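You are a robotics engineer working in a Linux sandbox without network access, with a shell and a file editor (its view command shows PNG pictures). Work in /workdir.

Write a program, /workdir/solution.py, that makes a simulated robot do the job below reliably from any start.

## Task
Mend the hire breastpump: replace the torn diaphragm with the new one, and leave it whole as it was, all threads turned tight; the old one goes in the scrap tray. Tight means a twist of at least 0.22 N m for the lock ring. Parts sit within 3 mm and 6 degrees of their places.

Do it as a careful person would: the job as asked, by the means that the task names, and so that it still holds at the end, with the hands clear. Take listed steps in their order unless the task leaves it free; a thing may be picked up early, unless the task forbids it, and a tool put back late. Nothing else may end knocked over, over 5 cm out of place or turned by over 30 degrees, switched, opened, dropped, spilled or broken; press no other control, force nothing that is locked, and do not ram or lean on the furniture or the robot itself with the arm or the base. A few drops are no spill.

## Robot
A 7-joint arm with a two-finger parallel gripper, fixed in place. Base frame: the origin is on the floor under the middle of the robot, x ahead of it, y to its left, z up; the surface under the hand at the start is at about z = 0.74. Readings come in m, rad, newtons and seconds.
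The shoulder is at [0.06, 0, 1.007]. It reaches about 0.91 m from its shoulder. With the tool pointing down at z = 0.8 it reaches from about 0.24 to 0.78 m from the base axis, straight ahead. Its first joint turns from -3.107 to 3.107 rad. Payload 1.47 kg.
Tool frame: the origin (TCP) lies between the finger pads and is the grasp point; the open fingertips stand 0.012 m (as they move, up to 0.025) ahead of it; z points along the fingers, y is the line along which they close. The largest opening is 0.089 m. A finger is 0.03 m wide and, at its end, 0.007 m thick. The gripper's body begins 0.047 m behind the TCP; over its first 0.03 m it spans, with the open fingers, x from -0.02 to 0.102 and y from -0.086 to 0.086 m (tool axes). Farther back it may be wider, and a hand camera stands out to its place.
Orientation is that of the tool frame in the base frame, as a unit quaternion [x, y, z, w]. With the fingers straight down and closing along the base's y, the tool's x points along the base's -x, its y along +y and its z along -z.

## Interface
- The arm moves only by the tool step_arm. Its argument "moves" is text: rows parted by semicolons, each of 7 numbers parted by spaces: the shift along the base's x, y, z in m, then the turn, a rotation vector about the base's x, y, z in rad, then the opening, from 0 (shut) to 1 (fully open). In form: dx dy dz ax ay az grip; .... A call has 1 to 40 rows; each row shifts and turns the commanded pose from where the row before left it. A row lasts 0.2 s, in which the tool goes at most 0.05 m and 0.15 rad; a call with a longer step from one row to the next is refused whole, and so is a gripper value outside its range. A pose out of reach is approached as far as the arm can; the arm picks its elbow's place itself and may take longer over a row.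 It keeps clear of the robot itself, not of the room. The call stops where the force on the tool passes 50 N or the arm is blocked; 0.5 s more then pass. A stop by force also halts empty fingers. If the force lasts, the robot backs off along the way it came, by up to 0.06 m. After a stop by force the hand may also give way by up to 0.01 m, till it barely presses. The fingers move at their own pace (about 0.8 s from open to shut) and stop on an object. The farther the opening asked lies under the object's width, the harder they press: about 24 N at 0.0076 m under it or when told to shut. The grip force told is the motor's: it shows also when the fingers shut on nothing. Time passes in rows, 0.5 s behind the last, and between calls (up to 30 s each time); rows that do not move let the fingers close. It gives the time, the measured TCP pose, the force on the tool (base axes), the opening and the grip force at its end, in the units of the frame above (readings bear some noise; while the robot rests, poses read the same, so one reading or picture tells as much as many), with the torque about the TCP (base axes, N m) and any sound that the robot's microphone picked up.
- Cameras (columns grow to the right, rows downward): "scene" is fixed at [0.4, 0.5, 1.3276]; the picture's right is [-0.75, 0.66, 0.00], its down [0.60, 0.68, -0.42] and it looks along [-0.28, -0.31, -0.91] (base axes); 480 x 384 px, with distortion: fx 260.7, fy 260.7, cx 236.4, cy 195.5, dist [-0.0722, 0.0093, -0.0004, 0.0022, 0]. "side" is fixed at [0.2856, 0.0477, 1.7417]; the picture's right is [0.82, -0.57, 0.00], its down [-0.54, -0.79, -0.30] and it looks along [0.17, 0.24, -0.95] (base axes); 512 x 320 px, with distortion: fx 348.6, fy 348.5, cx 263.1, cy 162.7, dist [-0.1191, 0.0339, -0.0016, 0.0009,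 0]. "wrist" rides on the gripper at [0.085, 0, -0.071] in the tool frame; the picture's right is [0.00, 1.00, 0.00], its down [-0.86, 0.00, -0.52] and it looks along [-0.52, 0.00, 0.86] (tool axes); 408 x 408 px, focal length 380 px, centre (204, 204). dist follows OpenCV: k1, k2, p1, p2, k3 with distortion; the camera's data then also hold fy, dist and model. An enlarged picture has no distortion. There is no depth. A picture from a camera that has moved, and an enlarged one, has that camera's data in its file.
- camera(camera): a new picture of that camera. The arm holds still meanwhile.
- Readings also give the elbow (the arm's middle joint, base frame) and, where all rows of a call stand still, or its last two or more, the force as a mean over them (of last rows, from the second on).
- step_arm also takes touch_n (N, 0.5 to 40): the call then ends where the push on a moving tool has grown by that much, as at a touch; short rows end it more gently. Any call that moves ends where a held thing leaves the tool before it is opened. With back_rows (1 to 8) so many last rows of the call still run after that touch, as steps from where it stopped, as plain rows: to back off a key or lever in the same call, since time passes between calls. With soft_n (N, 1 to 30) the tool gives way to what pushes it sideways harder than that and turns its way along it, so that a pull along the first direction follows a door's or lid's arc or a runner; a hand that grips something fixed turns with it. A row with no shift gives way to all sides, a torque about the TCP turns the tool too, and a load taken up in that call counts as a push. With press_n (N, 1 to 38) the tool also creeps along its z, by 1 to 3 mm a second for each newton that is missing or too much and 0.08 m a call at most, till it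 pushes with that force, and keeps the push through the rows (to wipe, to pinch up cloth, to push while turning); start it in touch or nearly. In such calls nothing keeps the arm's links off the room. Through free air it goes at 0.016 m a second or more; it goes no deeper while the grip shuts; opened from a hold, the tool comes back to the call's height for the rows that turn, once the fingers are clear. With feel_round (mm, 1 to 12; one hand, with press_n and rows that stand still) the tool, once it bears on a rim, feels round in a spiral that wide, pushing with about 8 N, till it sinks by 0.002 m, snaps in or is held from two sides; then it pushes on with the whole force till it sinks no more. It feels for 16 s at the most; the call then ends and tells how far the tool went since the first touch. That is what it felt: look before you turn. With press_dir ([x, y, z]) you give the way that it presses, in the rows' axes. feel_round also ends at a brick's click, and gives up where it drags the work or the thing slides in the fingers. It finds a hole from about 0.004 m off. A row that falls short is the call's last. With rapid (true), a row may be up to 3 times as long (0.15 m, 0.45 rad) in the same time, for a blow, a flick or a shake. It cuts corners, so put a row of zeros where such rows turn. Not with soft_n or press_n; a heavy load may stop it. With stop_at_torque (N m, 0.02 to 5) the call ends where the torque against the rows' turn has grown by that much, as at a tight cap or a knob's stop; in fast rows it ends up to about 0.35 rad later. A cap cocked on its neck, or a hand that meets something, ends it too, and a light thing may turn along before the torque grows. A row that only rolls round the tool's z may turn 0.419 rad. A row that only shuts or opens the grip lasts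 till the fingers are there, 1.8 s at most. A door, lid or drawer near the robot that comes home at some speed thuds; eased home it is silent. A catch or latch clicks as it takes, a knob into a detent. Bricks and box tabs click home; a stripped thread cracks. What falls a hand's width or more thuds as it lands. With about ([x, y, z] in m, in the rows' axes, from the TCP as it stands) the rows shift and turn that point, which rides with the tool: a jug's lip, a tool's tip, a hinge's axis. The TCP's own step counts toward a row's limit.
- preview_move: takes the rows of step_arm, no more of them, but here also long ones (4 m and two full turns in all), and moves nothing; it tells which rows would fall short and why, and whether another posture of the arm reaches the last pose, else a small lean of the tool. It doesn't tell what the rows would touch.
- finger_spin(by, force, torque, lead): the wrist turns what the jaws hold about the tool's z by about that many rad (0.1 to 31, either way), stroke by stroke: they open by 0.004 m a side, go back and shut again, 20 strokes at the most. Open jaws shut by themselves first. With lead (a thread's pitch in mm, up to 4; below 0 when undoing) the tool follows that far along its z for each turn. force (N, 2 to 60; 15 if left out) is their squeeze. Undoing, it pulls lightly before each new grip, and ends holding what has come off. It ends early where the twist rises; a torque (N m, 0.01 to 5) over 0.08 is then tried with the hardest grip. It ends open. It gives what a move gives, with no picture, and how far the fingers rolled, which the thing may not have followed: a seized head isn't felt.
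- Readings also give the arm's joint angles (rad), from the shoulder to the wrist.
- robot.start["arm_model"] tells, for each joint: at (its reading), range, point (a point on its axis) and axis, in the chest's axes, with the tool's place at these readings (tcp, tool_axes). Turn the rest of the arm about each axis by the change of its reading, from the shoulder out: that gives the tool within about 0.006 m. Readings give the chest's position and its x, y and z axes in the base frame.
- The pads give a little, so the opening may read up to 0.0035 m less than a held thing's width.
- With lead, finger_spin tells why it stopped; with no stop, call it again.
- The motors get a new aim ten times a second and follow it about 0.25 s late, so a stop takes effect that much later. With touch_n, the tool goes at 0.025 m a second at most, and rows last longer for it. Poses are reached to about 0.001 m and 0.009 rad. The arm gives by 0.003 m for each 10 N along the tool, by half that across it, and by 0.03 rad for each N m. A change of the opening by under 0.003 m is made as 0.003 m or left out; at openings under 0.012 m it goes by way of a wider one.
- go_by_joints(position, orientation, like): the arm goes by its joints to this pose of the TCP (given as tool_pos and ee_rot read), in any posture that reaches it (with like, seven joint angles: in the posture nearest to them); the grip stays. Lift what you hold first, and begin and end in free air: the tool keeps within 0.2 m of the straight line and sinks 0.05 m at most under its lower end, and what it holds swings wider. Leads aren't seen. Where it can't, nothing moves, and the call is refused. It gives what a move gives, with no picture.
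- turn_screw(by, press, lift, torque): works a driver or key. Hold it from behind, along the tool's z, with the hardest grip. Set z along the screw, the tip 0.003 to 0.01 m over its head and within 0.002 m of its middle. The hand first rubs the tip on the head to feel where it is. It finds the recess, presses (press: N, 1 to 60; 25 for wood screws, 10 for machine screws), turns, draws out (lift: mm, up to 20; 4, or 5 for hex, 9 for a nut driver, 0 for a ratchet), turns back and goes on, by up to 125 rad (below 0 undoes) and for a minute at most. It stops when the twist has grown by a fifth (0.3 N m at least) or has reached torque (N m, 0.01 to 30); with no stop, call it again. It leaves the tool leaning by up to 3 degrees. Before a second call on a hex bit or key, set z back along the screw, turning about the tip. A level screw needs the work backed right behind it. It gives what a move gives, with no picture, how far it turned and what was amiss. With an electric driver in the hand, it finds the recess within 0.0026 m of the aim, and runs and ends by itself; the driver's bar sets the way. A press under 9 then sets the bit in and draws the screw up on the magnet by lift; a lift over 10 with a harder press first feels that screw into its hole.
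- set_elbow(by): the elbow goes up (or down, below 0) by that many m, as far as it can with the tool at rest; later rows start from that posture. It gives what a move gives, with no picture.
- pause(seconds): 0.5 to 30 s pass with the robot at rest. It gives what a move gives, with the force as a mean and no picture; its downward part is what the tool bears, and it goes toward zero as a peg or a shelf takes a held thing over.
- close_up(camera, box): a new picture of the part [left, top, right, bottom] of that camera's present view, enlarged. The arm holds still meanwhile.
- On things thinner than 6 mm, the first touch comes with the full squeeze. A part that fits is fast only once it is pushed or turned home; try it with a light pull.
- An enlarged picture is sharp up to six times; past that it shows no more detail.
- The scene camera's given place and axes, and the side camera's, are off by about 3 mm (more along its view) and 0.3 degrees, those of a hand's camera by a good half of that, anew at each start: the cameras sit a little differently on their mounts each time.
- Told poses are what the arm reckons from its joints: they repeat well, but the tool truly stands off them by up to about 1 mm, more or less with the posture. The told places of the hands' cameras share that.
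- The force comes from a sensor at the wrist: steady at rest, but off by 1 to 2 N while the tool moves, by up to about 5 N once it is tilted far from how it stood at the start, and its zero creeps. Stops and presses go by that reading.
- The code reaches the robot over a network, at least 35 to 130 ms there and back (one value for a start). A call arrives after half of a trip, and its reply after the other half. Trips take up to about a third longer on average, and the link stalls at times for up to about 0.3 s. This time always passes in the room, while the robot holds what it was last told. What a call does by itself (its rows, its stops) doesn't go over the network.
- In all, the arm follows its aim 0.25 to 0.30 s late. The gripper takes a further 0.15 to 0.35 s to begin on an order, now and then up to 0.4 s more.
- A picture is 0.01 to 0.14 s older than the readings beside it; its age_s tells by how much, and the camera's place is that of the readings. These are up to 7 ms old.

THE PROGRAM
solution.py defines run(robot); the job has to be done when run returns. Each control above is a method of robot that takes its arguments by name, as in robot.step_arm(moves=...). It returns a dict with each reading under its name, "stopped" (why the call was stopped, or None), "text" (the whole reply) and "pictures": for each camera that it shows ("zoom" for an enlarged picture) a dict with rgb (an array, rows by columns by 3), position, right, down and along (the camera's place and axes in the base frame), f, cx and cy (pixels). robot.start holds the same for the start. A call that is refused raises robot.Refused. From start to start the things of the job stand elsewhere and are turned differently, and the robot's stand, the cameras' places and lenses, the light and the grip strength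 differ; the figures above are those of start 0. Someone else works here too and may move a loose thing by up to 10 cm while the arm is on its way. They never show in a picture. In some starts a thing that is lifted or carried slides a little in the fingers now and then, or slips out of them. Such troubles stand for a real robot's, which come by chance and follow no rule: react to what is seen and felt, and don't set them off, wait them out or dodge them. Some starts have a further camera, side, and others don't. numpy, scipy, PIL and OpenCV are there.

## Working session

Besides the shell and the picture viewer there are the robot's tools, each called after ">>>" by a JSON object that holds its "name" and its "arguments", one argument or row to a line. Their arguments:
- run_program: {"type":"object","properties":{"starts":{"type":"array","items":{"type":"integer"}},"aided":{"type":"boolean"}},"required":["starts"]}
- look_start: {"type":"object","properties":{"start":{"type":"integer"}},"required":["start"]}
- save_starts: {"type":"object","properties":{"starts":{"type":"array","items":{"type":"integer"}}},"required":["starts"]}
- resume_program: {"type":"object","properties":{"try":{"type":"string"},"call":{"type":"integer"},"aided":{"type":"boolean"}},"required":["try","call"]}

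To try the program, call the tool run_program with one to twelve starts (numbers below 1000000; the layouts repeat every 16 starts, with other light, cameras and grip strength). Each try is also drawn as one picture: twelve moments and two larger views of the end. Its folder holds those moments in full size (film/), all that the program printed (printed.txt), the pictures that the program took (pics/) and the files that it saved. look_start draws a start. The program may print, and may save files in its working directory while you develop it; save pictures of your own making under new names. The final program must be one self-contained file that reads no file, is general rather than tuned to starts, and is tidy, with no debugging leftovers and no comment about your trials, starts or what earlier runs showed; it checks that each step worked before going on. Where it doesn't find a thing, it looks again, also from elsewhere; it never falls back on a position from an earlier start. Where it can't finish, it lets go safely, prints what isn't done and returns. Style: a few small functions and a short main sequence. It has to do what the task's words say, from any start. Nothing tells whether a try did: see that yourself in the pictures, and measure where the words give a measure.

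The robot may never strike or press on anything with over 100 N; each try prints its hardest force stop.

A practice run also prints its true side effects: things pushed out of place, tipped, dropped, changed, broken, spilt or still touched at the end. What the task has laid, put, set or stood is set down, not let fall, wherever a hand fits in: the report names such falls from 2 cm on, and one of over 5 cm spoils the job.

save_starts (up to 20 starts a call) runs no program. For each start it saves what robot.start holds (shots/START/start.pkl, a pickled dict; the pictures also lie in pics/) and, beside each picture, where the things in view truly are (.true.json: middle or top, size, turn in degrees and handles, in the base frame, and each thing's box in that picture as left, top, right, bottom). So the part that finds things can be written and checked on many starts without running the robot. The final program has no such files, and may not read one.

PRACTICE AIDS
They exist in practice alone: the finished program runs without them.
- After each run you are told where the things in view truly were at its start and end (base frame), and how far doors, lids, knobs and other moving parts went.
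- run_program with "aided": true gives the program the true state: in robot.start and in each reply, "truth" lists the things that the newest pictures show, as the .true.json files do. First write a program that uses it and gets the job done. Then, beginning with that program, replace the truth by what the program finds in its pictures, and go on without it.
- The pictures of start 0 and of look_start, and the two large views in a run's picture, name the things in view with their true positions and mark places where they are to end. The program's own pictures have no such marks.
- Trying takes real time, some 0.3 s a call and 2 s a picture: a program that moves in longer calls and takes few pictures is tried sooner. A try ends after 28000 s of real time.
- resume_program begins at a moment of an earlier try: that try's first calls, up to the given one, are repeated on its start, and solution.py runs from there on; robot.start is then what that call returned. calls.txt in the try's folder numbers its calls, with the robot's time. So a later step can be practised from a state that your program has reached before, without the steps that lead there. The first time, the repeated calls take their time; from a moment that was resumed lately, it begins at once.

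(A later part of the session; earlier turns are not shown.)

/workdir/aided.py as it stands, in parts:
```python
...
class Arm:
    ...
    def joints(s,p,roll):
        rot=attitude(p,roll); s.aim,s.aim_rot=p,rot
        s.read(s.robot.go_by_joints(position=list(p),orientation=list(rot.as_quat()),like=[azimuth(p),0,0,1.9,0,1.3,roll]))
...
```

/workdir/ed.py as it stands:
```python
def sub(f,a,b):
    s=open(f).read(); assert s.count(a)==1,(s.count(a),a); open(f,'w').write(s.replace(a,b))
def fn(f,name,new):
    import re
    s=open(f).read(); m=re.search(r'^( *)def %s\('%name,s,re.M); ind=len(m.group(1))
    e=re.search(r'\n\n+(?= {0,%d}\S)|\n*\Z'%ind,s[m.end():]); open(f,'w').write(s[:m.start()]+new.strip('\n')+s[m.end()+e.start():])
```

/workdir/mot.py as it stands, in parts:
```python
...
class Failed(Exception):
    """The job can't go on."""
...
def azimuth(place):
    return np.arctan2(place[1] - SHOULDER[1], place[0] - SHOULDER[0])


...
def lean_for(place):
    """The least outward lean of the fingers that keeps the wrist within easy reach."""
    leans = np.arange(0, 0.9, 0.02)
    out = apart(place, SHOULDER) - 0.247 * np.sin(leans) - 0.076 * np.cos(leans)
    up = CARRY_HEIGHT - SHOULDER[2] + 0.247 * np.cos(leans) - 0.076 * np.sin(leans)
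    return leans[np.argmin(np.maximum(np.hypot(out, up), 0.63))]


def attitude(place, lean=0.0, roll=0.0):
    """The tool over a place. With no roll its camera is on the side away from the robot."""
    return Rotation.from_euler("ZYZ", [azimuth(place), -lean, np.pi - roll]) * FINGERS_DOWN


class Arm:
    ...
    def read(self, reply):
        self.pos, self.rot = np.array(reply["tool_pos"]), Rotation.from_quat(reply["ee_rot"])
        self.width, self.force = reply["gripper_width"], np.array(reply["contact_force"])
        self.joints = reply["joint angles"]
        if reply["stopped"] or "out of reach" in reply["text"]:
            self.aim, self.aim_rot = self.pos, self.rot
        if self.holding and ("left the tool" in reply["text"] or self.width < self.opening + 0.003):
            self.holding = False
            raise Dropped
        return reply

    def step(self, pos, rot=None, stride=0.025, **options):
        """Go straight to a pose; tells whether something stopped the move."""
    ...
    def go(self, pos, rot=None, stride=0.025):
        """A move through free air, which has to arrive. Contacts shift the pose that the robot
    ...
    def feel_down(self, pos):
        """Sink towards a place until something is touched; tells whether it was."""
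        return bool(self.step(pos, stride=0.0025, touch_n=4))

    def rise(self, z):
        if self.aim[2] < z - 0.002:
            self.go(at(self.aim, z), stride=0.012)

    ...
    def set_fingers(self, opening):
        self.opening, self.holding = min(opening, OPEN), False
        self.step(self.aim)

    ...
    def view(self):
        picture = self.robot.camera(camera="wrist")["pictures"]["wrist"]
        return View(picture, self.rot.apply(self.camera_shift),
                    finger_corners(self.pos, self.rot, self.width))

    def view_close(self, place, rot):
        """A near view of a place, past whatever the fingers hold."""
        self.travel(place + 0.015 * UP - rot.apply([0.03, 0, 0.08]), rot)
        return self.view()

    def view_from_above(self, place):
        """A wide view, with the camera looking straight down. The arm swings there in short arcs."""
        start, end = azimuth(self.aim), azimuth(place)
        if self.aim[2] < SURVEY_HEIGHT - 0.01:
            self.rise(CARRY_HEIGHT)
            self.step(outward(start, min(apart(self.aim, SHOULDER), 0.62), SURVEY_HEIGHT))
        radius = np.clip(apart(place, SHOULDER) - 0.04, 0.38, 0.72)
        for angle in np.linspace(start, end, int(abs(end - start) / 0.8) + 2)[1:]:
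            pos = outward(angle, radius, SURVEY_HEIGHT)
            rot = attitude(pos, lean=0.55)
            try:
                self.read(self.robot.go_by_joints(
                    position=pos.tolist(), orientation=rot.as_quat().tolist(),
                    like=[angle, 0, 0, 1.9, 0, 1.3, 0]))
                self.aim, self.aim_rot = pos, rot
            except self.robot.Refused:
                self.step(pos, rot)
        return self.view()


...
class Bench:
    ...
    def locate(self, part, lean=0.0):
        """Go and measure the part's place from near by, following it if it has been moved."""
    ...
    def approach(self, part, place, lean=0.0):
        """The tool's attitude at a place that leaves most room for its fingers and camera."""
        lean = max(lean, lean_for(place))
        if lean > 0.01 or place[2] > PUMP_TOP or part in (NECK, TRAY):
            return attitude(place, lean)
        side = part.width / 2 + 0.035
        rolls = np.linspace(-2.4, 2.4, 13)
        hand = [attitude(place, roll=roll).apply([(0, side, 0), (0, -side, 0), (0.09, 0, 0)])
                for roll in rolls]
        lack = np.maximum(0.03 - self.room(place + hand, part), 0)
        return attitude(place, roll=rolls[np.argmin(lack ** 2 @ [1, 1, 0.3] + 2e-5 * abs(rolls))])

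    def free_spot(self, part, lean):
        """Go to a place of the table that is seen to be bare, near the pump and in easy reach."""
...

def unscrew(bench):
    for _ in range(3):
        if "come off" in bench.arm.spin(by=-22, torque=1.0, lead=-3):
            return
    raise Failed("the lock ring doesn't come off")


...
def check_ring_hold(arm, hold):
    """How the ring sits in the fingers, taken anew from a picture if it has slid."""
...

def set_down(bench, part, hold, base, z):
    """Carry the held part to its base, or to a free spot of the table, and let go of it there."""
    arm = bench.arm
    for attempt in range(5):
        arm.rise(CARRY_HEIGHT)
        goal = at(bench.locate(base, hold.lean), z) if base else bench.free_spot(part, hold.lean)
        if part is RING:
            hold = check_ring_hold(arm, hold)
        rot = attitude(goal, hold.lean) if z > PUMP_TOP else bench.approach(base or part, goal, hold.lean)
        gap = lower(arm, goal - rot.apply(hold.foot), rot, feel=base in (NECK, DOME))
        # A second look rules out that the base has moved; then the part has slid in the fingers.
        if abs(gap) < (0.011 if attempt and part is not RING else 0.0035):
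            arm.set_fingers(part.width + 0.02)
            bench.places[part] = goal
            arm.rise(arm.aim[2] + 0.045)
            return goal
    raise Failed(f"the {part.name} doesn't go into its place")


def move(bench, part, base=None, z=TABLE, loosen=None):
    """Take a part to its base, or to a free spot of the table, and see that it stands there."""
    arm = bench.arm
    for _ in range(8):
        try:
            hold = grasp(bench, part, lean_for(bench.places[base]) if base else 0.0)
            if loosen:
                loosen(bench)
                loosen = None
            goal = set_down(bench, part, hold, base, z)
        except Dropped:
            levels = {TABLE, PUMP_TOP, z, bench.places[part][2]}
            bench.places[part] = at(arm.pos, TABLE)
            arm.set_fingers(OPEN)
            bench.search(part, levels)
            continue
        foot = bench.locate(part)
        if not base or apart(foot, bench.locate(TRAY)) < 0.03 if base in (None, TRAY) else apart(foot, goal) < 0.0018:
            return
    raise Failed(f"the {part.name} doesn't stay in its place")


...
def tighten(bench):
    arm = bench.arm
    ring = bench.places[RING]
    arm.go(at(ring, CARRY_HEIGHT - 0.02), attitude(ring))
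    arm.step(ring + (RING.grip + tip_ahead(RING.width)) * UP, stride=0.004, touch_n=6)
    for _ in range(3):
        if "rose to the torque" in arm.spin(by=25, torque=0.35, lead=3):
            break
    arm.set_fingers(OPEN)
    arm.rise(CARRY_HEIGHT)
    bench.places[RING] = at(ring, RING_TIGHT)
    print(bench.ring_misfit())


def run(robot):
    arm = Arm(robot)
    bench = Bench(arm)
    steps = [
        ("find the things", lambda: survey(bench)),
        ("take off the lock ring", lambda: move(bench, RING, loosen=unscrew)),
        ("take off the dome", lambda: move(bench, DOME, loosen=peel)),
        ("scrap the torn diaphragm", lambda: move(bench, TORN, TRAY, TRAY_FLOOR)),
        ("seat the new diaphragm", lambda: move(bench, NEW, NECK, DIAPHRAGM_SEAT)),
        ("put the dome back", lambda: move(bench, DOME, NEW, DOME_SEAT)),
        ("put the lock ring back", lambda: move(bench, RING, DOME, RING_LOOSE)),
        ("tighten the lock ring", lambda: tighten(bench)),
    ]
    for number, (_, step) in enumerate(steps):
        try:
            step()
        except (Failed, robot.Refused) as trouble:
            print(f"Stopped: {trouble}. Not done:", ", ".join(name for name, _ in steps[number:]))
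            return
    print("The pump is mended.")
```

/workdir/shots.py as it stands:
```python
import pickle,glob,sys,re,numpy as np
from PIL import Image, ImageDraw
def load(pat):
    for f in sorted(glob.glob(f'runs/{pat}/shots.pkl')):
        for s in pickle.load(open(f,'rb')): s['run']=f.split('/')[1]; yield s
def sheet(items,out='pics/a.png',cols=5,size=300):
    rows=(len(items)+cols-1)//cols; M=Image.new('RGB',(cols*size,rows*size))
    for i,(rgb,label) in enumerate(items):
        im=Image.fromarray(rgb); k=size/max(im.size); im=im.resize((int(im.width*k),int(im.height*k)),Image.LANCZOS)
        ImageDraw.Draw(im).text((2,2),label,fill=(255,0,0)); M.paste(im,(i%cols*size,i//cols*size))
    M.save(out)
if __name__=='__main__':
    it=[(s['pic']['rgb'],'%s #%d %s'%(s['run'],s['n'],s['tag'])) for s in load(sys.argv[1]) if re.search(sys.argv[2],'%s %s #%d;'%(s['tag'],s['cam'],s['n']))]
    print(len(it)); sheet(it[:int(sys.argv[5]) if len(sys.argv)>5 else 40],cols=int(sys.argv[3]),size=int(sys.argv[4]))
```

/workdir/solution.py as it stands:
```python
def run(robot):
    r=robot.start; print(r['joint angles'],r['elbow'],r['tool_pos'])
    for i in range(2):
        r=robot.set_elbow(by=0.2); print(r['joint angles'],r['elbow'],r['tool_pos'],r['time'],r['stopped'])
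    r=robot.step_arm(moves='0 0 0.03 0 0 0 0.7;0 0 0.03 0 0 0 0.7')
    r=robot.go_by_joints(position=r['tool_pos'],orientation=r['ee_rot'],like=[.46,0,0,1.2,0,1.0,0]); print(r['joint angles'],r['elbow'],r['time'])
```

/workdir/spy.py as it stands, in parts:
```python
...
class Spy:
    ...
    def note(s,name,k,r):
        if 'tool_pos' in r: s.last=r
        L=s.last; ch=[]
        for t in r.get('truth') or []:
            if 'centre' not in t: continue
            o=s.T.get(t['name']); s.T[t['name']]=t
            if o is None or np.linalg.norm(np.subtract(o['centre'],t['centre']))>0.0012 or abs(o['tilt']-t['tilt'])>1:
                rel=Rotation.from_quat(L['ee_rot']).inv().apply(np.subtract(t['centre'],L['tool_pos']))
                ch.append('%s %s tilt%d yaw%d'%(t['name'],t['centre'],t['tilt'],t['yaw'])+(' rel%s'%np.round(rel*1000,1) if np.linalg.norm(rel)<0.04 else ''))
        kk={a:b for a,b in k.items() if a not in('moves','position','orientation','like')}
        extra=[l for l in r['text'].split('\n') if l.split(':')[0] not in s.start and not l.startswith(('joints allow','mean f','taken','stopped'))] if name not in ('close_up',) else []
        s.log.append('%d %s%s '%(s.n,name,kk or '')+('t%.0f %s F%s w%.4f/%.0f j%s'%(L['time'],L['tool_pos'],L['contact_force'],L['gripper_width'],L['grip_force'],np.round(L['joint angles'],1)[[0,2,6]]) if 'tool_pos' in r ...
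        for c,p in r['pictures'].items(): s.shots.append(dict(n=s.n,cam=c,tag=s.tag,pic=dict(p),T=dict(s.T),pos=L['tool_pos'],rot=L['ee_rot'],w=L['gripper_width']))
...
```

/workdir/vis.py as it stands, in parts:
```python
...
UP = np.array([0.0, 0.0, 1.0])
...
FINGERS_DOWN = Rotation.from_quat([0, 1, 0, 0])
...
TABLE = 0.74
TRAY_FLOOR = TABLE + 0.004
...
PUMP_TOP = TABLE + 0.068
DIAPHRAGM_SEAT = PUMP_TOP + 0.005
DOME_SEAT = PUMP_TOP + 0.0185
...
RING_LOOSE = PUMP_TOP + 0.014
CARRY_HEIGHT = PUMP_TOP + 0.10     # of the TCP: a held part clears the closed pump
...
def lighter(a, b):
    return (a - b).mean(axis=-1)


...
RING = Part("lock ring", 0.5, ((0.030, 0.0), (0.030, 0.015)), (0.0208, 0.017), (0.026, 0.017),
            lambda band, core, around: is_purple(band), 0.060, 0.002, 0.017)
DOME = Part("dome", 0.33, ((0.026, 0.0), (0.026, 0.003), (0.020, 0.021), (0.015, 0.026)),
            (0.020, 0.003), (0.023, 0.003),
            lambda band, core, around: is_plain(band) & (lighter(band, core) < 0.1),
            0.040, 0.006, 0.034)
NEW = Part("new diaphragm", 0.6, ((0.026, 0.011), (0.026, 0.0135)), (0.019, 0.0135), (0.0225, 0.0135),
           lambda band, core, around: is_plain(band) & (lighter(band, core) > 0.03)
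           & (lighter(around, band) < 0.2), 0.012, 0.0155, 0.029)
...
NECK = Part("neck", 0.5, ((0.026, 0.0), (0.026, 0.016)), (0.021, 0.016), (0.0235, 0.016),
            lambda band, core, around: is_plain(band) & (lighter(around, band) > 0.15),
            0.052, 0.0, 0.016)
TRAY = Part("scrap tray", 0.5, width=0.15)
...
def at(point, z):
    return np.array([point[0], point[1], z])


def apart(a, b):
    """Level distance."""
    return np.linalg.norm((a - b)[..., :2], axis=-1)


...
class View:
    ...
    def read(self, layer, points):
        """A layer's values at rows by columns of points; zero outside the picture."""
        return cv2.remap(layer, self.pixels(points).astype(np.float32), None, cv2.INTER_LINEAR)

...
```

```bash
cd /workdir && python3 - <<'E'
from ed import *
V='vis.py';M='mot.py'
sub(V,"(lighter(band, core) < 0.1)","(lighter(band, core) < 0.25)")
sub(V,"(lighter(band, core) > 0.03)","(lighter(band, core) > 0.05)")
sub(M,'''        self.width, self.force = reply["gripper_width"], np.array(reply["contact_force"])
        self.joints = reply["joint angles"]
''','''        self.width, self.joints = reply["gripper_width"], reply["joint angles"]
        self.load = np.array([reply["contact_force"], reply["wrist_torque"]])
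''')
fn(M,'travel','''
    def swing(self, pos, rot, roll):
        """Go by the joints, into the posture that has the elbow straight up."""
        try:
            self.read(self.robot.go_by_joints(
                position=pos.tolist(), orientation=rot.as_quat().tolist(),
                like=[azimuth(pos), 0, 0, 1.9, 0, 1.2, roll]))
            self.aim, self.aim_rot = pos, rot
        except self.robot.Refused:
            self.step(pos, rot)

    def travel(self, pos, rot):
        """Go to a pose over the tops of the things on the table."""
        if apart(pos, self.aim) > 0.05:
            self.rise(CARRY_HEIGHT)
            if abs(self.joints[2]) > 1.3:
                self.rise(CARRY_HEIGHT + 0.05)
                self.swing(self.aim, self.aim_rot, self.joints[6])
            if pos[2] < CARRY_HEIGHT:
                self.go(at(pos, CARRY_HEIGHT), rot)
        self.go(pos, rot)
''')
s=open(M).read(); a=s.index("            rot = attitude(pos, lean=0.55)"); b=s.index("        return self.view()",a)
open(M,'w').write(s[:a]+"            self.swing(pos, attitude(pos, lean=0.55), roll=0)\n"+s[b:])
fn(M,'attitude','''
def attitude(place, lean=0.0, roll=0.0, aside=0.0):
    """The tool over a place. It leans away from the robot, or by an angle `aside` of that, and
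    with no roll its camera is on the side that it leans to."""
    return Rotation.from_euler("ZYZ", [azimuth(place) + aside, -lean, np.pi - roll]) * FINGERS_DOWN
''')
sub(M,'''        lean = max(lean, lean_for(place))
        if lean > 0.01 or place[2] > PUMP_TOP or part in (NECK, TRAY):
            return attitude(place, lean)
''','''        needed = lean_for(place)
        if lean > needed + 0.4:  # leaning straight out, the wrist would be in line with the forearm
            return attitude(place, lean, aside=1.2)
        if needed or abs(lean) > 0.02 or place[2] > PUMP_TOP or part in (NECK, TRAY):
            return attitude(place, max(lean, needed) if needed else lean)
''')
fn(M,'lower','''
def lower(arm, pos, rot, beyond=0.012, fit=0):
    """Sink until the held part bears on something, at most `beyond` past `pos`; tells how far above
    `pos` the tool ends. Where a rim stops a part that fits over it (1) or into it (-1), the
    torque of a light push shows on which side, and the part is shifted off it."""
    arm.go(pos + 0.042 * UP, rot)
    unloaded = arm.load
    for _ in range(7):
        touched = arm.feel_down(at(arm.aim, pos[2] - beyond))
        stop = arm.pos
        if not (touched and fit and 0.003 < stop[2] - pos[2] < 0.02):
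            break
        arm.step(stop - 0.003 * UP, stride=0.001)
        push, twist = arm.load - unloaded
        side = np.cross(UP, twist - np.cross(rot.apply([0, 0, 0.02]), push))
        arm.go(stop + 0.003 * UP + fit * 0.001 * side / (np.linalg.norm(side) + 0.005), rot, 0.002)
    return stop[2] - pos[2]
''')
fn(M,'set_down','''
def set_down(bench, part, hold, base, z):
    """Carry the held part to its base, or to a free spot of the table, and let go of it there."""
    arm = bench.arm
    for attempt in range(4):
        arm.rise(CARRY_HEIGHT)
        goal = at(bench.locate(base, hold.lean), z) if base else bench.free_spot(part, hold.lean)
        if part is RING:
            hold = check_ring_hold(arm, hold)
        rot = bench.approach(base or part, goal, hold.lean)
        pos = goal - rot.apply(hold.foot)
        if base is DOME:  # the ring is left to settle on its thread by itself
            there = lower(arm, pos, rot, beyond=-0.0045, fit=1) < 0.0065
        else:  # a wrong height means that the pump was moved or, if not, that the part has slid
            gap = lower(arm, pos, rot, fit=-(base is NECK))
            there = abs(gap) < (0.0035 if z > PUMP_TOP and not attempt else 0.012)
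        if there:
            arm.set_fingers(part.width + 0.02)
            bench.places[part] = goal
            arm.rise(arm.aim[2] + 0.045)
            return goal
    raise Failed(f"the {part.name} doesn't go into its place")
''')
sub(M,'''            if loosen:
                loosen(bench)
                loosen = None
''','''            if part is RING and bench.places[RING][2] > PUMP_TOP:
                unscrew(arm)
            if loosen:
                loosen(bench)
                loosen = None
''')
sub(M,'''        if not base or apart(foot, bench.locate(TRAY)) < 0.03 if base in (None, TRAY) else apart(foot, goal) < 0.0018:
''','''        if apart(foot, bench.locate(TRAY) if base is TRAY else goal) < within:
''')
sub(M,"z=TABLE, loosen=None","z=TABLE, within=np.inf, loosen=None")
sub(M,"def unscrew(bench):","def unscrew(arm):"); sub(M,"in bench.arm.spin","in arm.spin")
sub(M,"RING, loosen=unscrew","RING"); sub(M,"TRAY, TRAY_FLOOR","TRAY, TRAY_FLOOR, within=0.03"); sub(M,"NECK, DIAPHRAGM_SEAT","NECK, DIAPHRAGM_SEAT, within=0.003"); sub(M,"NEW, DOME_SEAT","NEW, DOME_SEAT, within=0.002"); sub(M,"DOME, RING_LOOSE","DOME, RING_LOOSE, within=0.005")
sub(M,"    arm.step(stop - 0.003 * UP, stride=0.001)\n","    arm.step(stop - 0.003 * UP, stride=0.001)\n")
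sub('spy.py',"L['contact_force'],L['gripper_width']","str(L['contact_force'])+('T%s'%L['wrist_torque'] if np.linalg.norm(L['contact_force'])>2 else ''),L['gripper_width']")
E
./mk
```

```text
(no output)
```

>>> {"name": "run_program", "arguments": {
  "starts": [3,5,7,8,2,6],
  "aided": true
}}

```text
start 3: the program ran to its end; ended at 343 s after 165 calls; force stops 0; side effects: none; picture: runs/025_start3/film.png
truly, at the start (base frame, m): hire breastpump middle [0.345, 0.097, 0.782], turned -80.0 degrees; new diaphragm middle [0.532, 0.05, 0.754], turned -98.0 degrees; pump dome middle [0.357, 0.099, 0.843], turned -80.0 degrees; lock ring middle [0.357, 0.099, 0.824], turned -80.0 degrees; torn diaphragm middle [0.357, 0.099, 0.827], turned -80.0 degrees; scrap top [0.55, -0.31, 0.744], turned -90.0 degrees; scrap tray middle [0.55, -0.31, 0.754], turned -90.0 degrees; leaflet middle [0.687, -0.005, 0.873], turned -89.0 degrees
truly, at the end (base frame, m): hire breastpump middle [0.345, 0.097, 0.782], turned -80.0 degrees; new diaphragm middle [0.357, 0.1, 0.827], turned -95.0 degrees; pump dome middle [0.356, 0.1, 0.843], turned -79.0 degrees; lock ring middle [0.357, 0.099, 0.824], turned 84.0 degrees; torn diaphragm middle [0.551, -0.31, 0.758], turned -128.0 degrees; scrap top [0.55, -0.31, 0.744], turned -90.0 degrees; leaflet middle [0.687, -0.005, 0.873], turned -89.0 degrees
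[ 2.41095365e-05  1.05043824e-04 -2.44717541e-04]
The pump is mended.

start 5: the program ran to its end; ended at 377 s after 162 calls; force stops 0; side effects: none; picture: runs/025_start5/film.png
truly, at the start (base frame, m): hire breastpump middle [0.505, 0.099, 0.782], turned -134.0 degrees; new diaphragm middle [0.819, 0.355, 0.754], turned 142.0 degrees; pump dome middle [0.514, 0.09, 0.843], turned -134.0 degrees; lock ring middle [0.514, 0.09, 0.824], turned -134.0 degrees; torn diaphragm middle [0.514, 0.09, 0.827], turned -134.0 degrees; scrap top [0.65, -0.26, 0.744], turned -90.0 degrees; scrap tray middle [0.65, -0.26, 0.754], turned -90.0 degrees
truly, at the end (base frame, m): hire breastpump middle [0.505, 0.099, 0.782], turned -134.0 degrees; new diaphragm middle [0.513, 0.091, 0.827], turned -163.0 degrees; pump dome middle [0.513, 0.09, 0.843], turned -134.0 degrees; lock ring middle [0.514, 0.09, 0.824], turned -140.0 degrees; torn diaphragm middle [0.648, -0.261, 0.758], turned -170.0 degrees; scrap top [0.65, -0.26, 0.744], turned -90.0 degrees; leaflet middle [0.874, -0.033, 0.873], turned -80.0 degrees; scrap tray middle [0.65, -0.26, 0.754], turned -90.0 degrees
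[-0.00016813  0.00025239  0.00060399]
The pump is mended.

start 7: the program ran to its end; ended at 465 s after 220 calls; force stops 0; side effects: none; picture: runs/025_start7/film.png
truly, at the start (base frame, m): hire breastpump middle [0.44, 0.005, 0.782], turned -33.0 degrees; new diaphragm middle [0.729, 0.263, 0.754], turned -160.0 degrees; pump dome middle [0.446, 0.015, 0.843], turned -33.0 degrees; lock ring middle [0.446, 0.015, 0.824], turned -33.0 degrees; torn diaphragm middle [0.446, 0.015, 0.827], turned -33.0 degrees; scrap top [0.55, -0.36, 0.744], turned -90.0 degrees
truly, at the end (base frame, m): hire breastpump middle [0.44, 0.005, 0.782], turned -33.0 degrees; new diaphragm middle [0.446, 0.015, 0.827], turned -179.0 degrees; pump dome middle [0.446, 0.015, 0.843], turned -32.0 degrees; lock ring middle [0.446, 0.015, 0.824], turned -64.0 degrees; torn diaphragm middle [0.548, -0.36, 0.758], turned -72.0 degrees; scrap top [0.55, -0.36, 0.744], turned -90.0 degrees; leaflet middle [0.769, -0.142, 0.873], turned -102.0 degrees; scrap tray middle [0.55, -0.36, 0.754], turned -90.0 degrees
[ 0.00014611 -0.00013263 -0.00024402]
The pump is mended.

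start 8: the program ran to its end; ended at 359 s after 160 calls; force stops 0; side effects: none; picture: runs/025_start8/film.png
truly, at the start (base frame, m): hire breastpump middle [0.476, 0.207, 0.782], turned -54.0 degrees; new diaphragm middle [0.278, 0.381, 0.754], turned 11.0 degrees; pump dome middle [0.486, 0.214, 0.843], turned -54.0 degrees; lock ring middle [0.486, 0.214, 0.824], turned -54.0 degrees; torn diaphragm middle [0.486, 0.214, 0.827], turned -54.0 degrees; scrap top [0.714, 0.134, 0.744], turned -45.0 degrees
truly, at the end (base frame, m): hire breastpump middle [0.476, 0.207, 0.782], turned -54.0 degrees; new diaphragm middle [0.485, 0.214, 0.827], turned -69.0 degrees; pump dome middle [0.485, 0.215, 0.843], turned -54.0 degrees; lock ring middle [0.486, 0.214, 0.824], turned -66.0 degrees; torn diaphragm middle [0.712, 0.137, 0.758], turned -68.0 degrees; scrap top [0.715, 0.134, 0.744], turned -45.0 degrees; scrap tray middle [0.715, 0.134, 0.754], turned -45.0 degrees; leaflet middle [0.744, 0.394, 0.873], turned -40.0 degrees
[ 0.00013742  0.0002356  -0.00022221]
The pump is mended.

start 2: the program ran to its end; ended at 175 s after 75 calls; force stops 0; side effects: hp dome is still touched; picture: runs/025_start2/film.png
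truly, at the start (base frame, m): hire breastpump middle [0.438, 0.241, 0.782], turned -17.0 degrees; new diaphragm middle [0.186, 0.479, 0.754], turned -67.0 degrees; pump dome middle [0.442, 0.252, 0.843], turned -17.0 degrees; lock ring middle [0.442, 0.253, 0.824], turned -17.0 degrees; torn diaphragm middle [0.442, 0.252, 0.827], turned -17.0 degrees; scrap top [0.714, 0.205, 0.744], turned -45.0 degrees; scrap tray middle [0.714, 0.205, 0.754], turned -45.0 degrees
truly, at the end (base frame, m): hire breastpump middle [0.438, 0.241, 0.782], turned -17.0 degrees; new diaphragm middle [0.186, 0.479, 0.754], turned -67.0 degrees; pump dome middle [0.533, 0.063, 0.771], turned -43.0 degrees; lock ring middle [0.253, 0.342, 0.748], turned 53.0 degrees; torn diaphragm middle [0.532, 0.063, 0.755], turned -43.0 degrees; scrap top [0.714, 0.205, 0.744], turned -45.0 degrees; scrap tray middle [0.714, 0.205, 0.754], turned -45.0 degrees
Stopped: the dome doesn't go into its place. Not done: take off the dome, scrap the torn diaphragm, seat the new diaphragm, put the dome back, put the lock ring back, tighten the lock ring

start 6: the program ran to its end; ended at 91 s after 31 calls; force stops 0; side effects: hp ring is still touched; picture: runs/025_start6/film.png
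truly, at the start (base frame, m): hire breastpump middle [0.412, 0.397, 0.782], turned -19.0 degrees; new diaphragm middle [0.287, 0.692, 0.754], turned -91.0 degrees; pump dome middle [0.416, 0.409, 0.843], turned -19.0 degrees; lock ring middle [0.416, 0.409, 0.824], turned -19.0 degrees; torn diaphragm middle [0.416, 0.409, 0.827], turned -19.0 degrees; scrap top [0.679, 0.311, 0.744], turned -45.0 degrees
truly, at the end (base frame, m): hire breastpump middle [0.412, 0.397, 0.782], turned -19.0 degrees; new diaphragm middle [0.287, 0.692, 0.754], turned -91.0 degrees; pump dome middle [0.416, 0.409, 0.844], turned -19.0 degrees; lock ring middle [0.431, 0.361, 0.891], turned 18.0 degrees; torn diaphragm middle [0.416, 0.409, 0.828], turned -19.0 degrees; scrap top [0.679, 0.311, 0.744], turned -45.0 degrees; scrap tray middle [0.679, 0.311, 0.754], turned -45.0 degrees; leaflet middle [0.657, 0.633, 0.873], turned -55.0 degrees
Stopped: the arm doesn't reach [0.48 0.23 0.91]. Not done: take off the lock ring, take off the dome, scrap the torn diaphragm, seat the new diaphragm, put the dome back, put the lock ring back, tighten the lock ring
```

```bash
cd /workdir && ./sm '025*'; c(){ sed 's/ j\[[^]]*\]//' | grep -v "pause"; }; tail -7 runs/025_start6/log.txt | grep -v "^  " | cut -c1-330; ./lg 025_start2 "## peel" 16 | c | grep -v "pump dome"; grep -h "'by': 25" runs/025*/log.txt | cut -c60-300; python3 - <<'E'
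import shots
S=[s for s in shots.load('025_start2') if s['tag']=='' and s['n']>45][:2]
shots.sheet([(s['pic']['rgb'],str(s['n'])) for s in S],cols=2,size=408)
E
```

```text
025_start2 j3=0.8 ^ ^ ^ ^ ^ Gr Lt Gd peel . Lt Lt Lt Lt
025_start3 j3=2.1 ^ ^ ^ ^ Gr Lt Gd peel . Lt Gt Lt Gn Lt Gd Lt Gr L notouch tighten
025_start5 j3=2.4 ^ ^ ^ ^ ^ NONE ^ Gr Lt Gd peel . Lt Gt Lt Gn Lt Gd ^ Lt Gr L notouch tighten
025_start6 j3=2.0 ^ ^ ^ Gr
025_start7 j3=0.4 ^ ^ ^ ^ Gr Lt Gd peel . . . . . . . . Lt Gt Lt Gn Lt t t t t t t Lt t Gd Lt Gr L notouch tighten
025_start8 j3=0.8 ^ ^ ^ ^ NONE ^ Gr Lt Gd peel . Lt Gt Lt Gn Lt Gd Lt Gr L notouch tighten
## set_down lock ring
28 step_arm t86 [0.4153, 0.4086, 0.9083] F[0.3, 0.1, -0.1] w0.0595/28 j[-0.  1. -3.]
29 step_arm t89 [0.4314, 0.3601, 0.9065] F[0.1, 0.0, 0.1] w0.0595/28 j[-0.2  2.  -3.1] ['out of reach, approached as far as the arm can: row 5 (row 5: joint 7 at its end (1 is at the shoulder); short by 0.013 m and 0.122 rad)']
30 step_arm t90 [0.4313, 0.3602, 0.9065] F[0.1, 0.0, 0.0] w0.0595/28 j[-0.2  2.  -3.1] ['out of reach, approached as far as the arm can: row 1 (row 1: joint 7 at its end (1 is at the shoulder); short by 0.013 m and 0.122 rad)']
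31 step_arm t91 [0.4313, 0.3602, 0.9066] F[0.2, 0.0, 0.0] w0.0595/28 j[-0.2  2.  -3.1] ['out of reach, approached as far as the arm can: row 1 (row 1: joint 7 at its end (1 is at the shoulder); short by 0.013 m and 0.122 rad)']
## peel 
51  t133 [.443,.2529,.8563] F[-7.9,-1.4,4.2]T[-.07,.2,.05] w.0396/28
  torn d [.442,.252,.828] tilt0 yaw-17 rel[-1.   .2 28.3]
52  t138 [.4458,.253,.8637] F[-7.7,.8,1.3]T[-.04,.24,.01] w.0396/28
  torn d [.444,.253,.831] tilt10 yaw-17 rel[-1.1 -.9 32.7]
53  t139 [.4436,.2529,.8656] F[.0,.1,.0] w.0396/27
  torn d [.442,.253,.832] tilt11 yaw-17 rel[-1.3 -1.  33.6]
## set_down dome
55  t140 [.4432,.2525,.9081] F[.2,.2,.0] w.0396/27
  torn d [.442,.252,.875] tilt11 yaw-17 rel[-1.3 -.3 33.1]
56  t143 [.5036,.0591,.908] F[.2,.6,.2] w.0396/28
  torn d [.502,.059,.875] tilt12 yaw-43 rel[-1.5 -.2 33. ]
d': 3} t329 [0.3569, 0.0995, 0.8412] F[0.1, 0.1, 0.4] w0.0739/0 j[ 0.6 -0.3 -0.7] STOP:the twist at the wrist rose to the torque asked for ['fingers rolled: 12.497', 'strokes: 7']
d': 3} t362 [0.5138, 0.0903, 0.8411] F[0.0, 0.4, 0.9] w0.0740/0 j[ 0.   0.2 -0.8] STOP:the twist at the wrist rose to the torque asked for ['fingers rolled: 12.671', 'strokes: 7']
d': 3} t450 [0.4461, 0.0145, 0.8402] F[0.4, -0.2, 0.1] w0.0727/0 j[ 0.   0.  -0.9] STOP:the twist at the wrist rose to the torque asked for ['fingers rolled: 12.497', 'strokes: 7']
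d': 3} t343 [0.4859, 0.2137, 0.8402] F[0.2, 0.5, 0.2] w0.0736/0 j[ 0.1  0.4 -0.8] STOP:the twist at the wrist rose to the torque asked for ['fingers rolled: 12.514', 'strokes: 7']
```

View /workdir/pics/a.png

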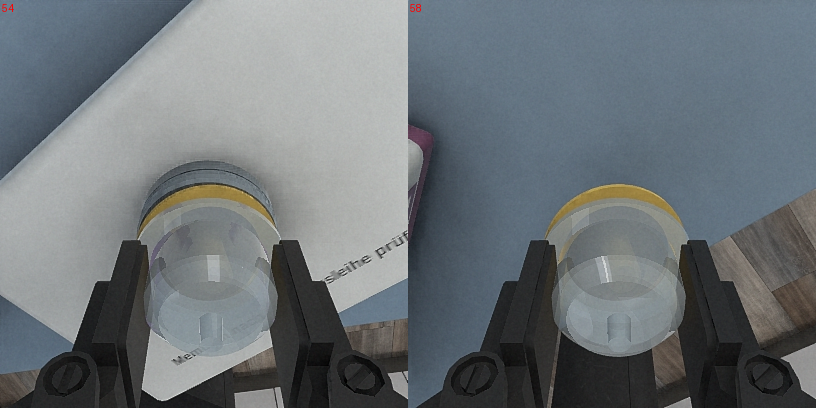

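```bash
cd /workdir && c(){ sed 's/ j\[[^]]*\]//;s/ w\.[0-9]*\/[0-9]*//;s/ yaw[-0-9]*//;s/STOP.*/touch/' | grep -v "pause"; }; ./lg 025_start7 "## peel" 60 | c | grep -v "pump dome" | head -38; grep -A200 "> spot neck" runs/025_start7/log.txt | grep -v "^  \|camera" | head -14 | c | sed 's/step_arm//;s/, /,/g'
```

```text
## peel 
51  t135 [.446,.0139,.8561] F[-9.0,.0,6.0]T[.07,.17,.01]
  torn d [.447,.015,.828] tilt0 rel[ 1.3 -1.  28.1]
52  t139 [.4476,.0139,.8582] F[-6.9,-.6,-6.1]T[.07,.39,-.04]
  torn d [.448,.015,.83] tilt2 rel[ 1.2 -1.  28.2]
53  t141 [.4464,.0145,.8643] F[.5,-.3,-.1]
  torn d [.447,.015,.836] tilt0 rel[ .7 -.4 28.3]
55  t143 [.4453,.0142,.8559] F[-.4,.3,.7]
  torn d [.446,.015,.828] tilt0 rel[ .8 -.7 27.9]
56  t144 [.4451,.0146,.8559] F[3.6,-4.3,-1.6]T[-.11,-.07,-.02]
57  t148 [.4426,.0166,.867] F[3.0,-4.6,1.0]T[-.1,-.02,.01]
  torn d [.444,.017,.835] tilt10 rel[ 1.3 -.6 32. ]
58  t150 [.4463,.0141,.8657] F[.4,.2,.0]
  torn d [.447,.015,.834] tilt8 rel[ .8 -.8 31.7]
60  t151 [.4463,.0136,.8616] F[-3.1,-.8,10.4]T[-.19,.05,-.07]
  torn d [.448,.014,.832] tilt3 rel[ 1.5 -.5 29.6]
61  t153 [.4464,.0131,.8616] F[-3.3,5.7,10.3]T[.01,.05,.03]
  torn d [.448,.014,.833] tilt1 rel[ 1.5 -.8 28.6]
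62  t157 [.4447,.0091,.8655] F[.7,5.6,-.3]T[.26,.02,.0]
  torn d [.446,.01,.837] tilt1 rel[ 1.4 -.6 28.5]
63  t158 [.445,.0131,.8655] F[.0,-.3,-.1]
  torn d [.446,.014,.837] tilt1 rel[ 1.1 -.9 28.5]
65  t160 [.4454,.0141,.8567] F[.6,.1,-.2]
  torn d [.446,.015,.828] tilt1 rel[ .7 -.8 28.7]
66  t161 [.4463,.0152,.8565] F[-5.4,-3.8,3.4]T[-.09,.23,.02]
  torn d [.447,.016,.828] tilt0 rel[ 1.  -.8 28.5]
67  t166 [.4464,.0157,.8612] F[-3.2,-5.9,-5.3]T[-.3,.25,-.01]
  torn d [.447,.016,.833] tilt1 rel[ 1.1 -.5 28.2]
68  t167 [.4452,.014,.8665] F[.5,.0,.1]
  torn d [.446,.015,.835] tilt6 rel[ .9 -.9 31.5]
70  t169 [.4453,.0137,.8571] F[-.2,-.1,.3]
  torn d [.446,.015,.828] tilt2 rel[ .8 -1.2 29.1]
71  t170 [.4436,.0142,.8574] F[4.7,-.5,-1.0]T[-.03,-.13,.04]
72  t175 [.4409,.0144,.8683] F[5.5,-.4,1.5]T[.0,-.17,.02]
  torn d [.443,.015,.834] tilt16 rel[ 1.8 -.5 34.3]
73  t176 [.4447,.014,.8663] F[.4,-.1,-.2]
  torn d [.446,.015,.833] tilt12 rel[ 1.3 -1.  33.3]
75  t178 [.4462,.0139,.8612] F[-1.0,.2,7.4]T[-.04,-.06,-.02]
## lower 
137  t278 [0.4463,0.0129,0.8955] F[0.0,-0.1,-0.2] w0.0125/24
138 {'touch_n': 4} t282 [0.4468,0.0132,0.8594] F[0.0,0.2,0.4] w0.0125/24 touch
139  t283 [0.4467,0.0133,0.8593] F[-3.1,0.0,6.3]T[-0.01,0.04,-0.03] w0.0125/25
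140  t285 [0.4461,0.0137,0.862] F[0.2,-0.2,0.2] w0.0125/25
141 {'touch_n': 4} t286 [0.447,0.0142,0.859] F[0.1,-0.1,0.1] w0.0125/24 touch
142  t288 [0.446,0.0145,0.8558] F[0.3,0.1,-0.1] w0.0125/25
143  t289 [0.4471,0.0149,0.8621] F[-0.1,0.1,0.0] w0.0125/25
144 {'touch_n': 4} t290 [0.4469,0.0149,0.8593] F[-0.1,-0.1,0.1] w0.0125/24 touch
145  t292 [0.4469,0.0147,0.8592] F[-3.4,-0.5,6.3]T[0.05,0.02,0.02] w0.0125/25
146  t293 [0.4459,0.0139,0.8621] F[0.1,-0.1,-0.1] w0.0125/25
147 {'touch_n': 4} t295 [0.4466,0.0139,0.8589] F[-0.1,-0.1,-0.1] w0.0125/24 touch
148  t296 [0.4465,0.0141,0.8589] F[-3.1,0.0,6.3]T[-0.02,0.05,-0.02] w0.0125/25
149  t298 [0.4469,0.0149,0.8617] F[0.6,-0.4,-0.1] w0.0125/25
```

```bash
cd /workdir
cat base2.txt > solution.py; cat >> solution.py <<'E'
    Z=np.array([0,0,1.]); cur=np.zeros(3)
    def to(p,k):
        nonlocal cur
        r=row(p-cur,k); cur=p; return r
    for i,(lo,hi) in enumerate(((0,7),(2,8),(3,9),(4,10),(4,10),(4,10))):
        a=(0,180,90,270,0,180)[i]*np.pi/180; u=np.array([np.cos(a),np.sin(a),0])
        to((4+lo/3)*u+lo*Z,4); to((4+hi/3)*u+hi*Z,14); show(i)
    to(9*Z,3); to(15*Z,3); show('end')
E
```

```text
(no output)
```

>>> {"name": "resume_program", "arguments": {
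  "try": "025_start7",
  "call": 50,
  "aided": true
}}

```text
start 7: the program ran to its end; ended at 166 s after 14 calls; force stops 0; side effects: hp dome is still touched; picture: runs/026_start7/film.png
truly, at the start (base frame, m): hire breastpump middle [0.44, 0.005, 0.782], turned -33.0 degrees; new diaphragm middle [0.729, 0.263, 0.754], turned -160.0 degrees; pump dome middle [0.446, 0.015, 0.843], turned -33.0 degrees; lock ring middle [0.446, 0.015, 0.824], turned -33.0 degrees; torn diaphragm middle [0.446, 0.015, 0.827], turned -33.0 degrees; scrap top [0.55, -0.36, 0.744], turned -90.0 degrees
truly, at the end (base frame, m): hire breastpump middle [0.44, 0.005, 0.782], turned -33.0 degrees; new diaphragm middle [0.729, 0.263, 0.754], turned -160.0 degrees; pump dome middle [0.446, 0.014, 0.857], turned -33.0 degrees; lock ring middle [0.446, 0.225, 0.748], turned -4.0 degrees; torn diaphragm middle [0.448, 0.014, 0.841], turned -33.0 degrees; scrap top [0.55, -0.36, 0.744], turned -90.0 degrees; leaflet middle [0.769, -0.142, 0.873], turned -102.0 degrees; scrap tray middle [0.55, -0.36, 0.754], turned -90.0 degrees
0 p[0.7,-0.1,0.0] F[-7.9,0.2,4.4] d[0,0,16] t1/0 | p[2.1,0.0,1.7] F[-5.4,0.0,-5.1] d[0,0,16] t1/1
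1 p[-1.2,-0.3,4.1] F[5.5,-1.0,-0.6] d[0,0,16] t1/1 | p[-4.1,-0.3,8.6] F[2.8,0.0,-0.4] d[0,0,16] t4/4
2 p[-0.1,1.7,5.6] F[-4.3,-6.3,7.4] d[0,-1,16] t2/2 | p[0.1,3.9,7.9] F[0.0,-3.6,0.3] d[-1,0,16] t3/3
3 p[0.8,-1.3,5.6] F[-2.3,10.1,5.4] d[-1,0,16] t3/3 | p[0.1,-4.0,8.3] F[-0.3,8.3,0.4] d[-1,0,16] t3/3
4 p[2.7,-1.6,7.0] F[-11.5,-1.1,12.1] d[-1,0,16] t2/2 | p[3.1,-0.8,7.0] F[-8.2,0.3,2.8] d[0,0,16] t2/2
5 p[-2.1,-0.5,4.3] F[5.3,-0.6,0.6] d[-1,0,16] t3/3 | p[-5.1,-0.5,8.8] F[3.1,0.1,0.0] d[-1,0,15] t5/5
end p[0.7,-0.6,7.8] F[0.3,0.0,0.1] d[-2,0,16] t5/5 | p[1.0,-0.5,13.3] F[0.3,0.0,-0.1] d[-2,0,16] t5/5
```

>>> {"name": "resume_program", "arguments": {
  "try": "025_start2",
  "call": 50,
  "aided": true
}}

```text
start 2: the program ran to its end; ended at 163 s after 14 calls; force stops 0; side effects: hp dome is still touched; picture: runs/027_start2/film.png
truly, at the start (base frame, m): hire breastpump middle [0.438, 0.241, 0.782], turned -17.0 degrees; new diaphragm middle [0.186, 0.479, 0.754], turned -67.0 degrees; pump dome middle [0.442, 0.252, 0.843], turned -17.0 degrees; lock ring middle [0.442, 0.253, 0.824], turned -17.0 degrees; torn diaphragm middle [0.442, 0.252, 0.827], turned -17.0 degrees; scrap top [0.714, 0.205, 0.744], turned -45.0 degrees; scrap tray middle [0.714, 0.205, 0.754], turned -45.0 degrees
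truly, at the end (base frame, m): hire breastpump middle [0.438, 0.241, 0.782], turned -17.0 degrees; new diaphragm middle [0.186, 0.479, 0.754], turned -67.0 degrees; pump dome middle [0.443, 0.252, 0.857], turned -21.0 degrees; lock ring middle [0.253, 0.342, 0.748], turned 53.0 degrees; torn diaphragm middle [0.443, 0.252, 0.841], turned -21.0 degrees; scrap top [0.714, 0.205, 0.744], turned -45.0 degrees; scrap tray middle [0.714, 0.205, 0.754], turned -45.0 degrees; leaflet middle [0.677, 0.529, 0.873], turned -47.0 degrees
0 p[0.5,0.1,0.1] F[-7.9,-1.2,4.1] d[0,1,16] t1/0 | p[3.0,0.6,5.4] F[-7.9,0.8,1.8] d[1,0,18] t3/8
1 p[-0.3,0.3,3.8] F[5.7,0.5,1.9] d[1,0,16] t2/3 | p[-3.4,-1.1,7.6] F[4.3,-0.5,0.2] d[-2,-1,16] t6/7
2 p[-0.1,1.3,4.9] F[-5.0,-7.6,8.2] d[0,0,16] t1/1 | p[0.0,2.7,6.6] F[-0.7,-5.2,0.4] d[0,0,16] t1/1
3 p[0.9,-1.9,5.5] F[-0.3,7.1,2.6] d[0,0,16] t1/1 | p[0.5,-4.9,9.1] F[-0.8,4.9,-0.1] d[0,0,16] t1/1
4 p[3.6,-0.5,6.7] F[-8.7,-2.4,10.9] d[0,1,16] t1/1 | p[4.2,0.2,7.3] F[-5.6,0.2,0.9] d[0,0,16] t1/1
5 p[-1.1,-0.3,5.1] F[6.3,0.6,2.0] d[-1,0,16] t2/2 | p[-4.4,-0.5,9.0] F[4.6,1.1,0.4] d[0,0,16] t1/1
end p[0.8,-0.3,6.8] F[-0.1,0.0,-0.1] d[0,0,16] t1/1 | p[1.5,-0.3,13.2] F[0.0,0.4,0.0] d[0,0,16] t1/1
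```

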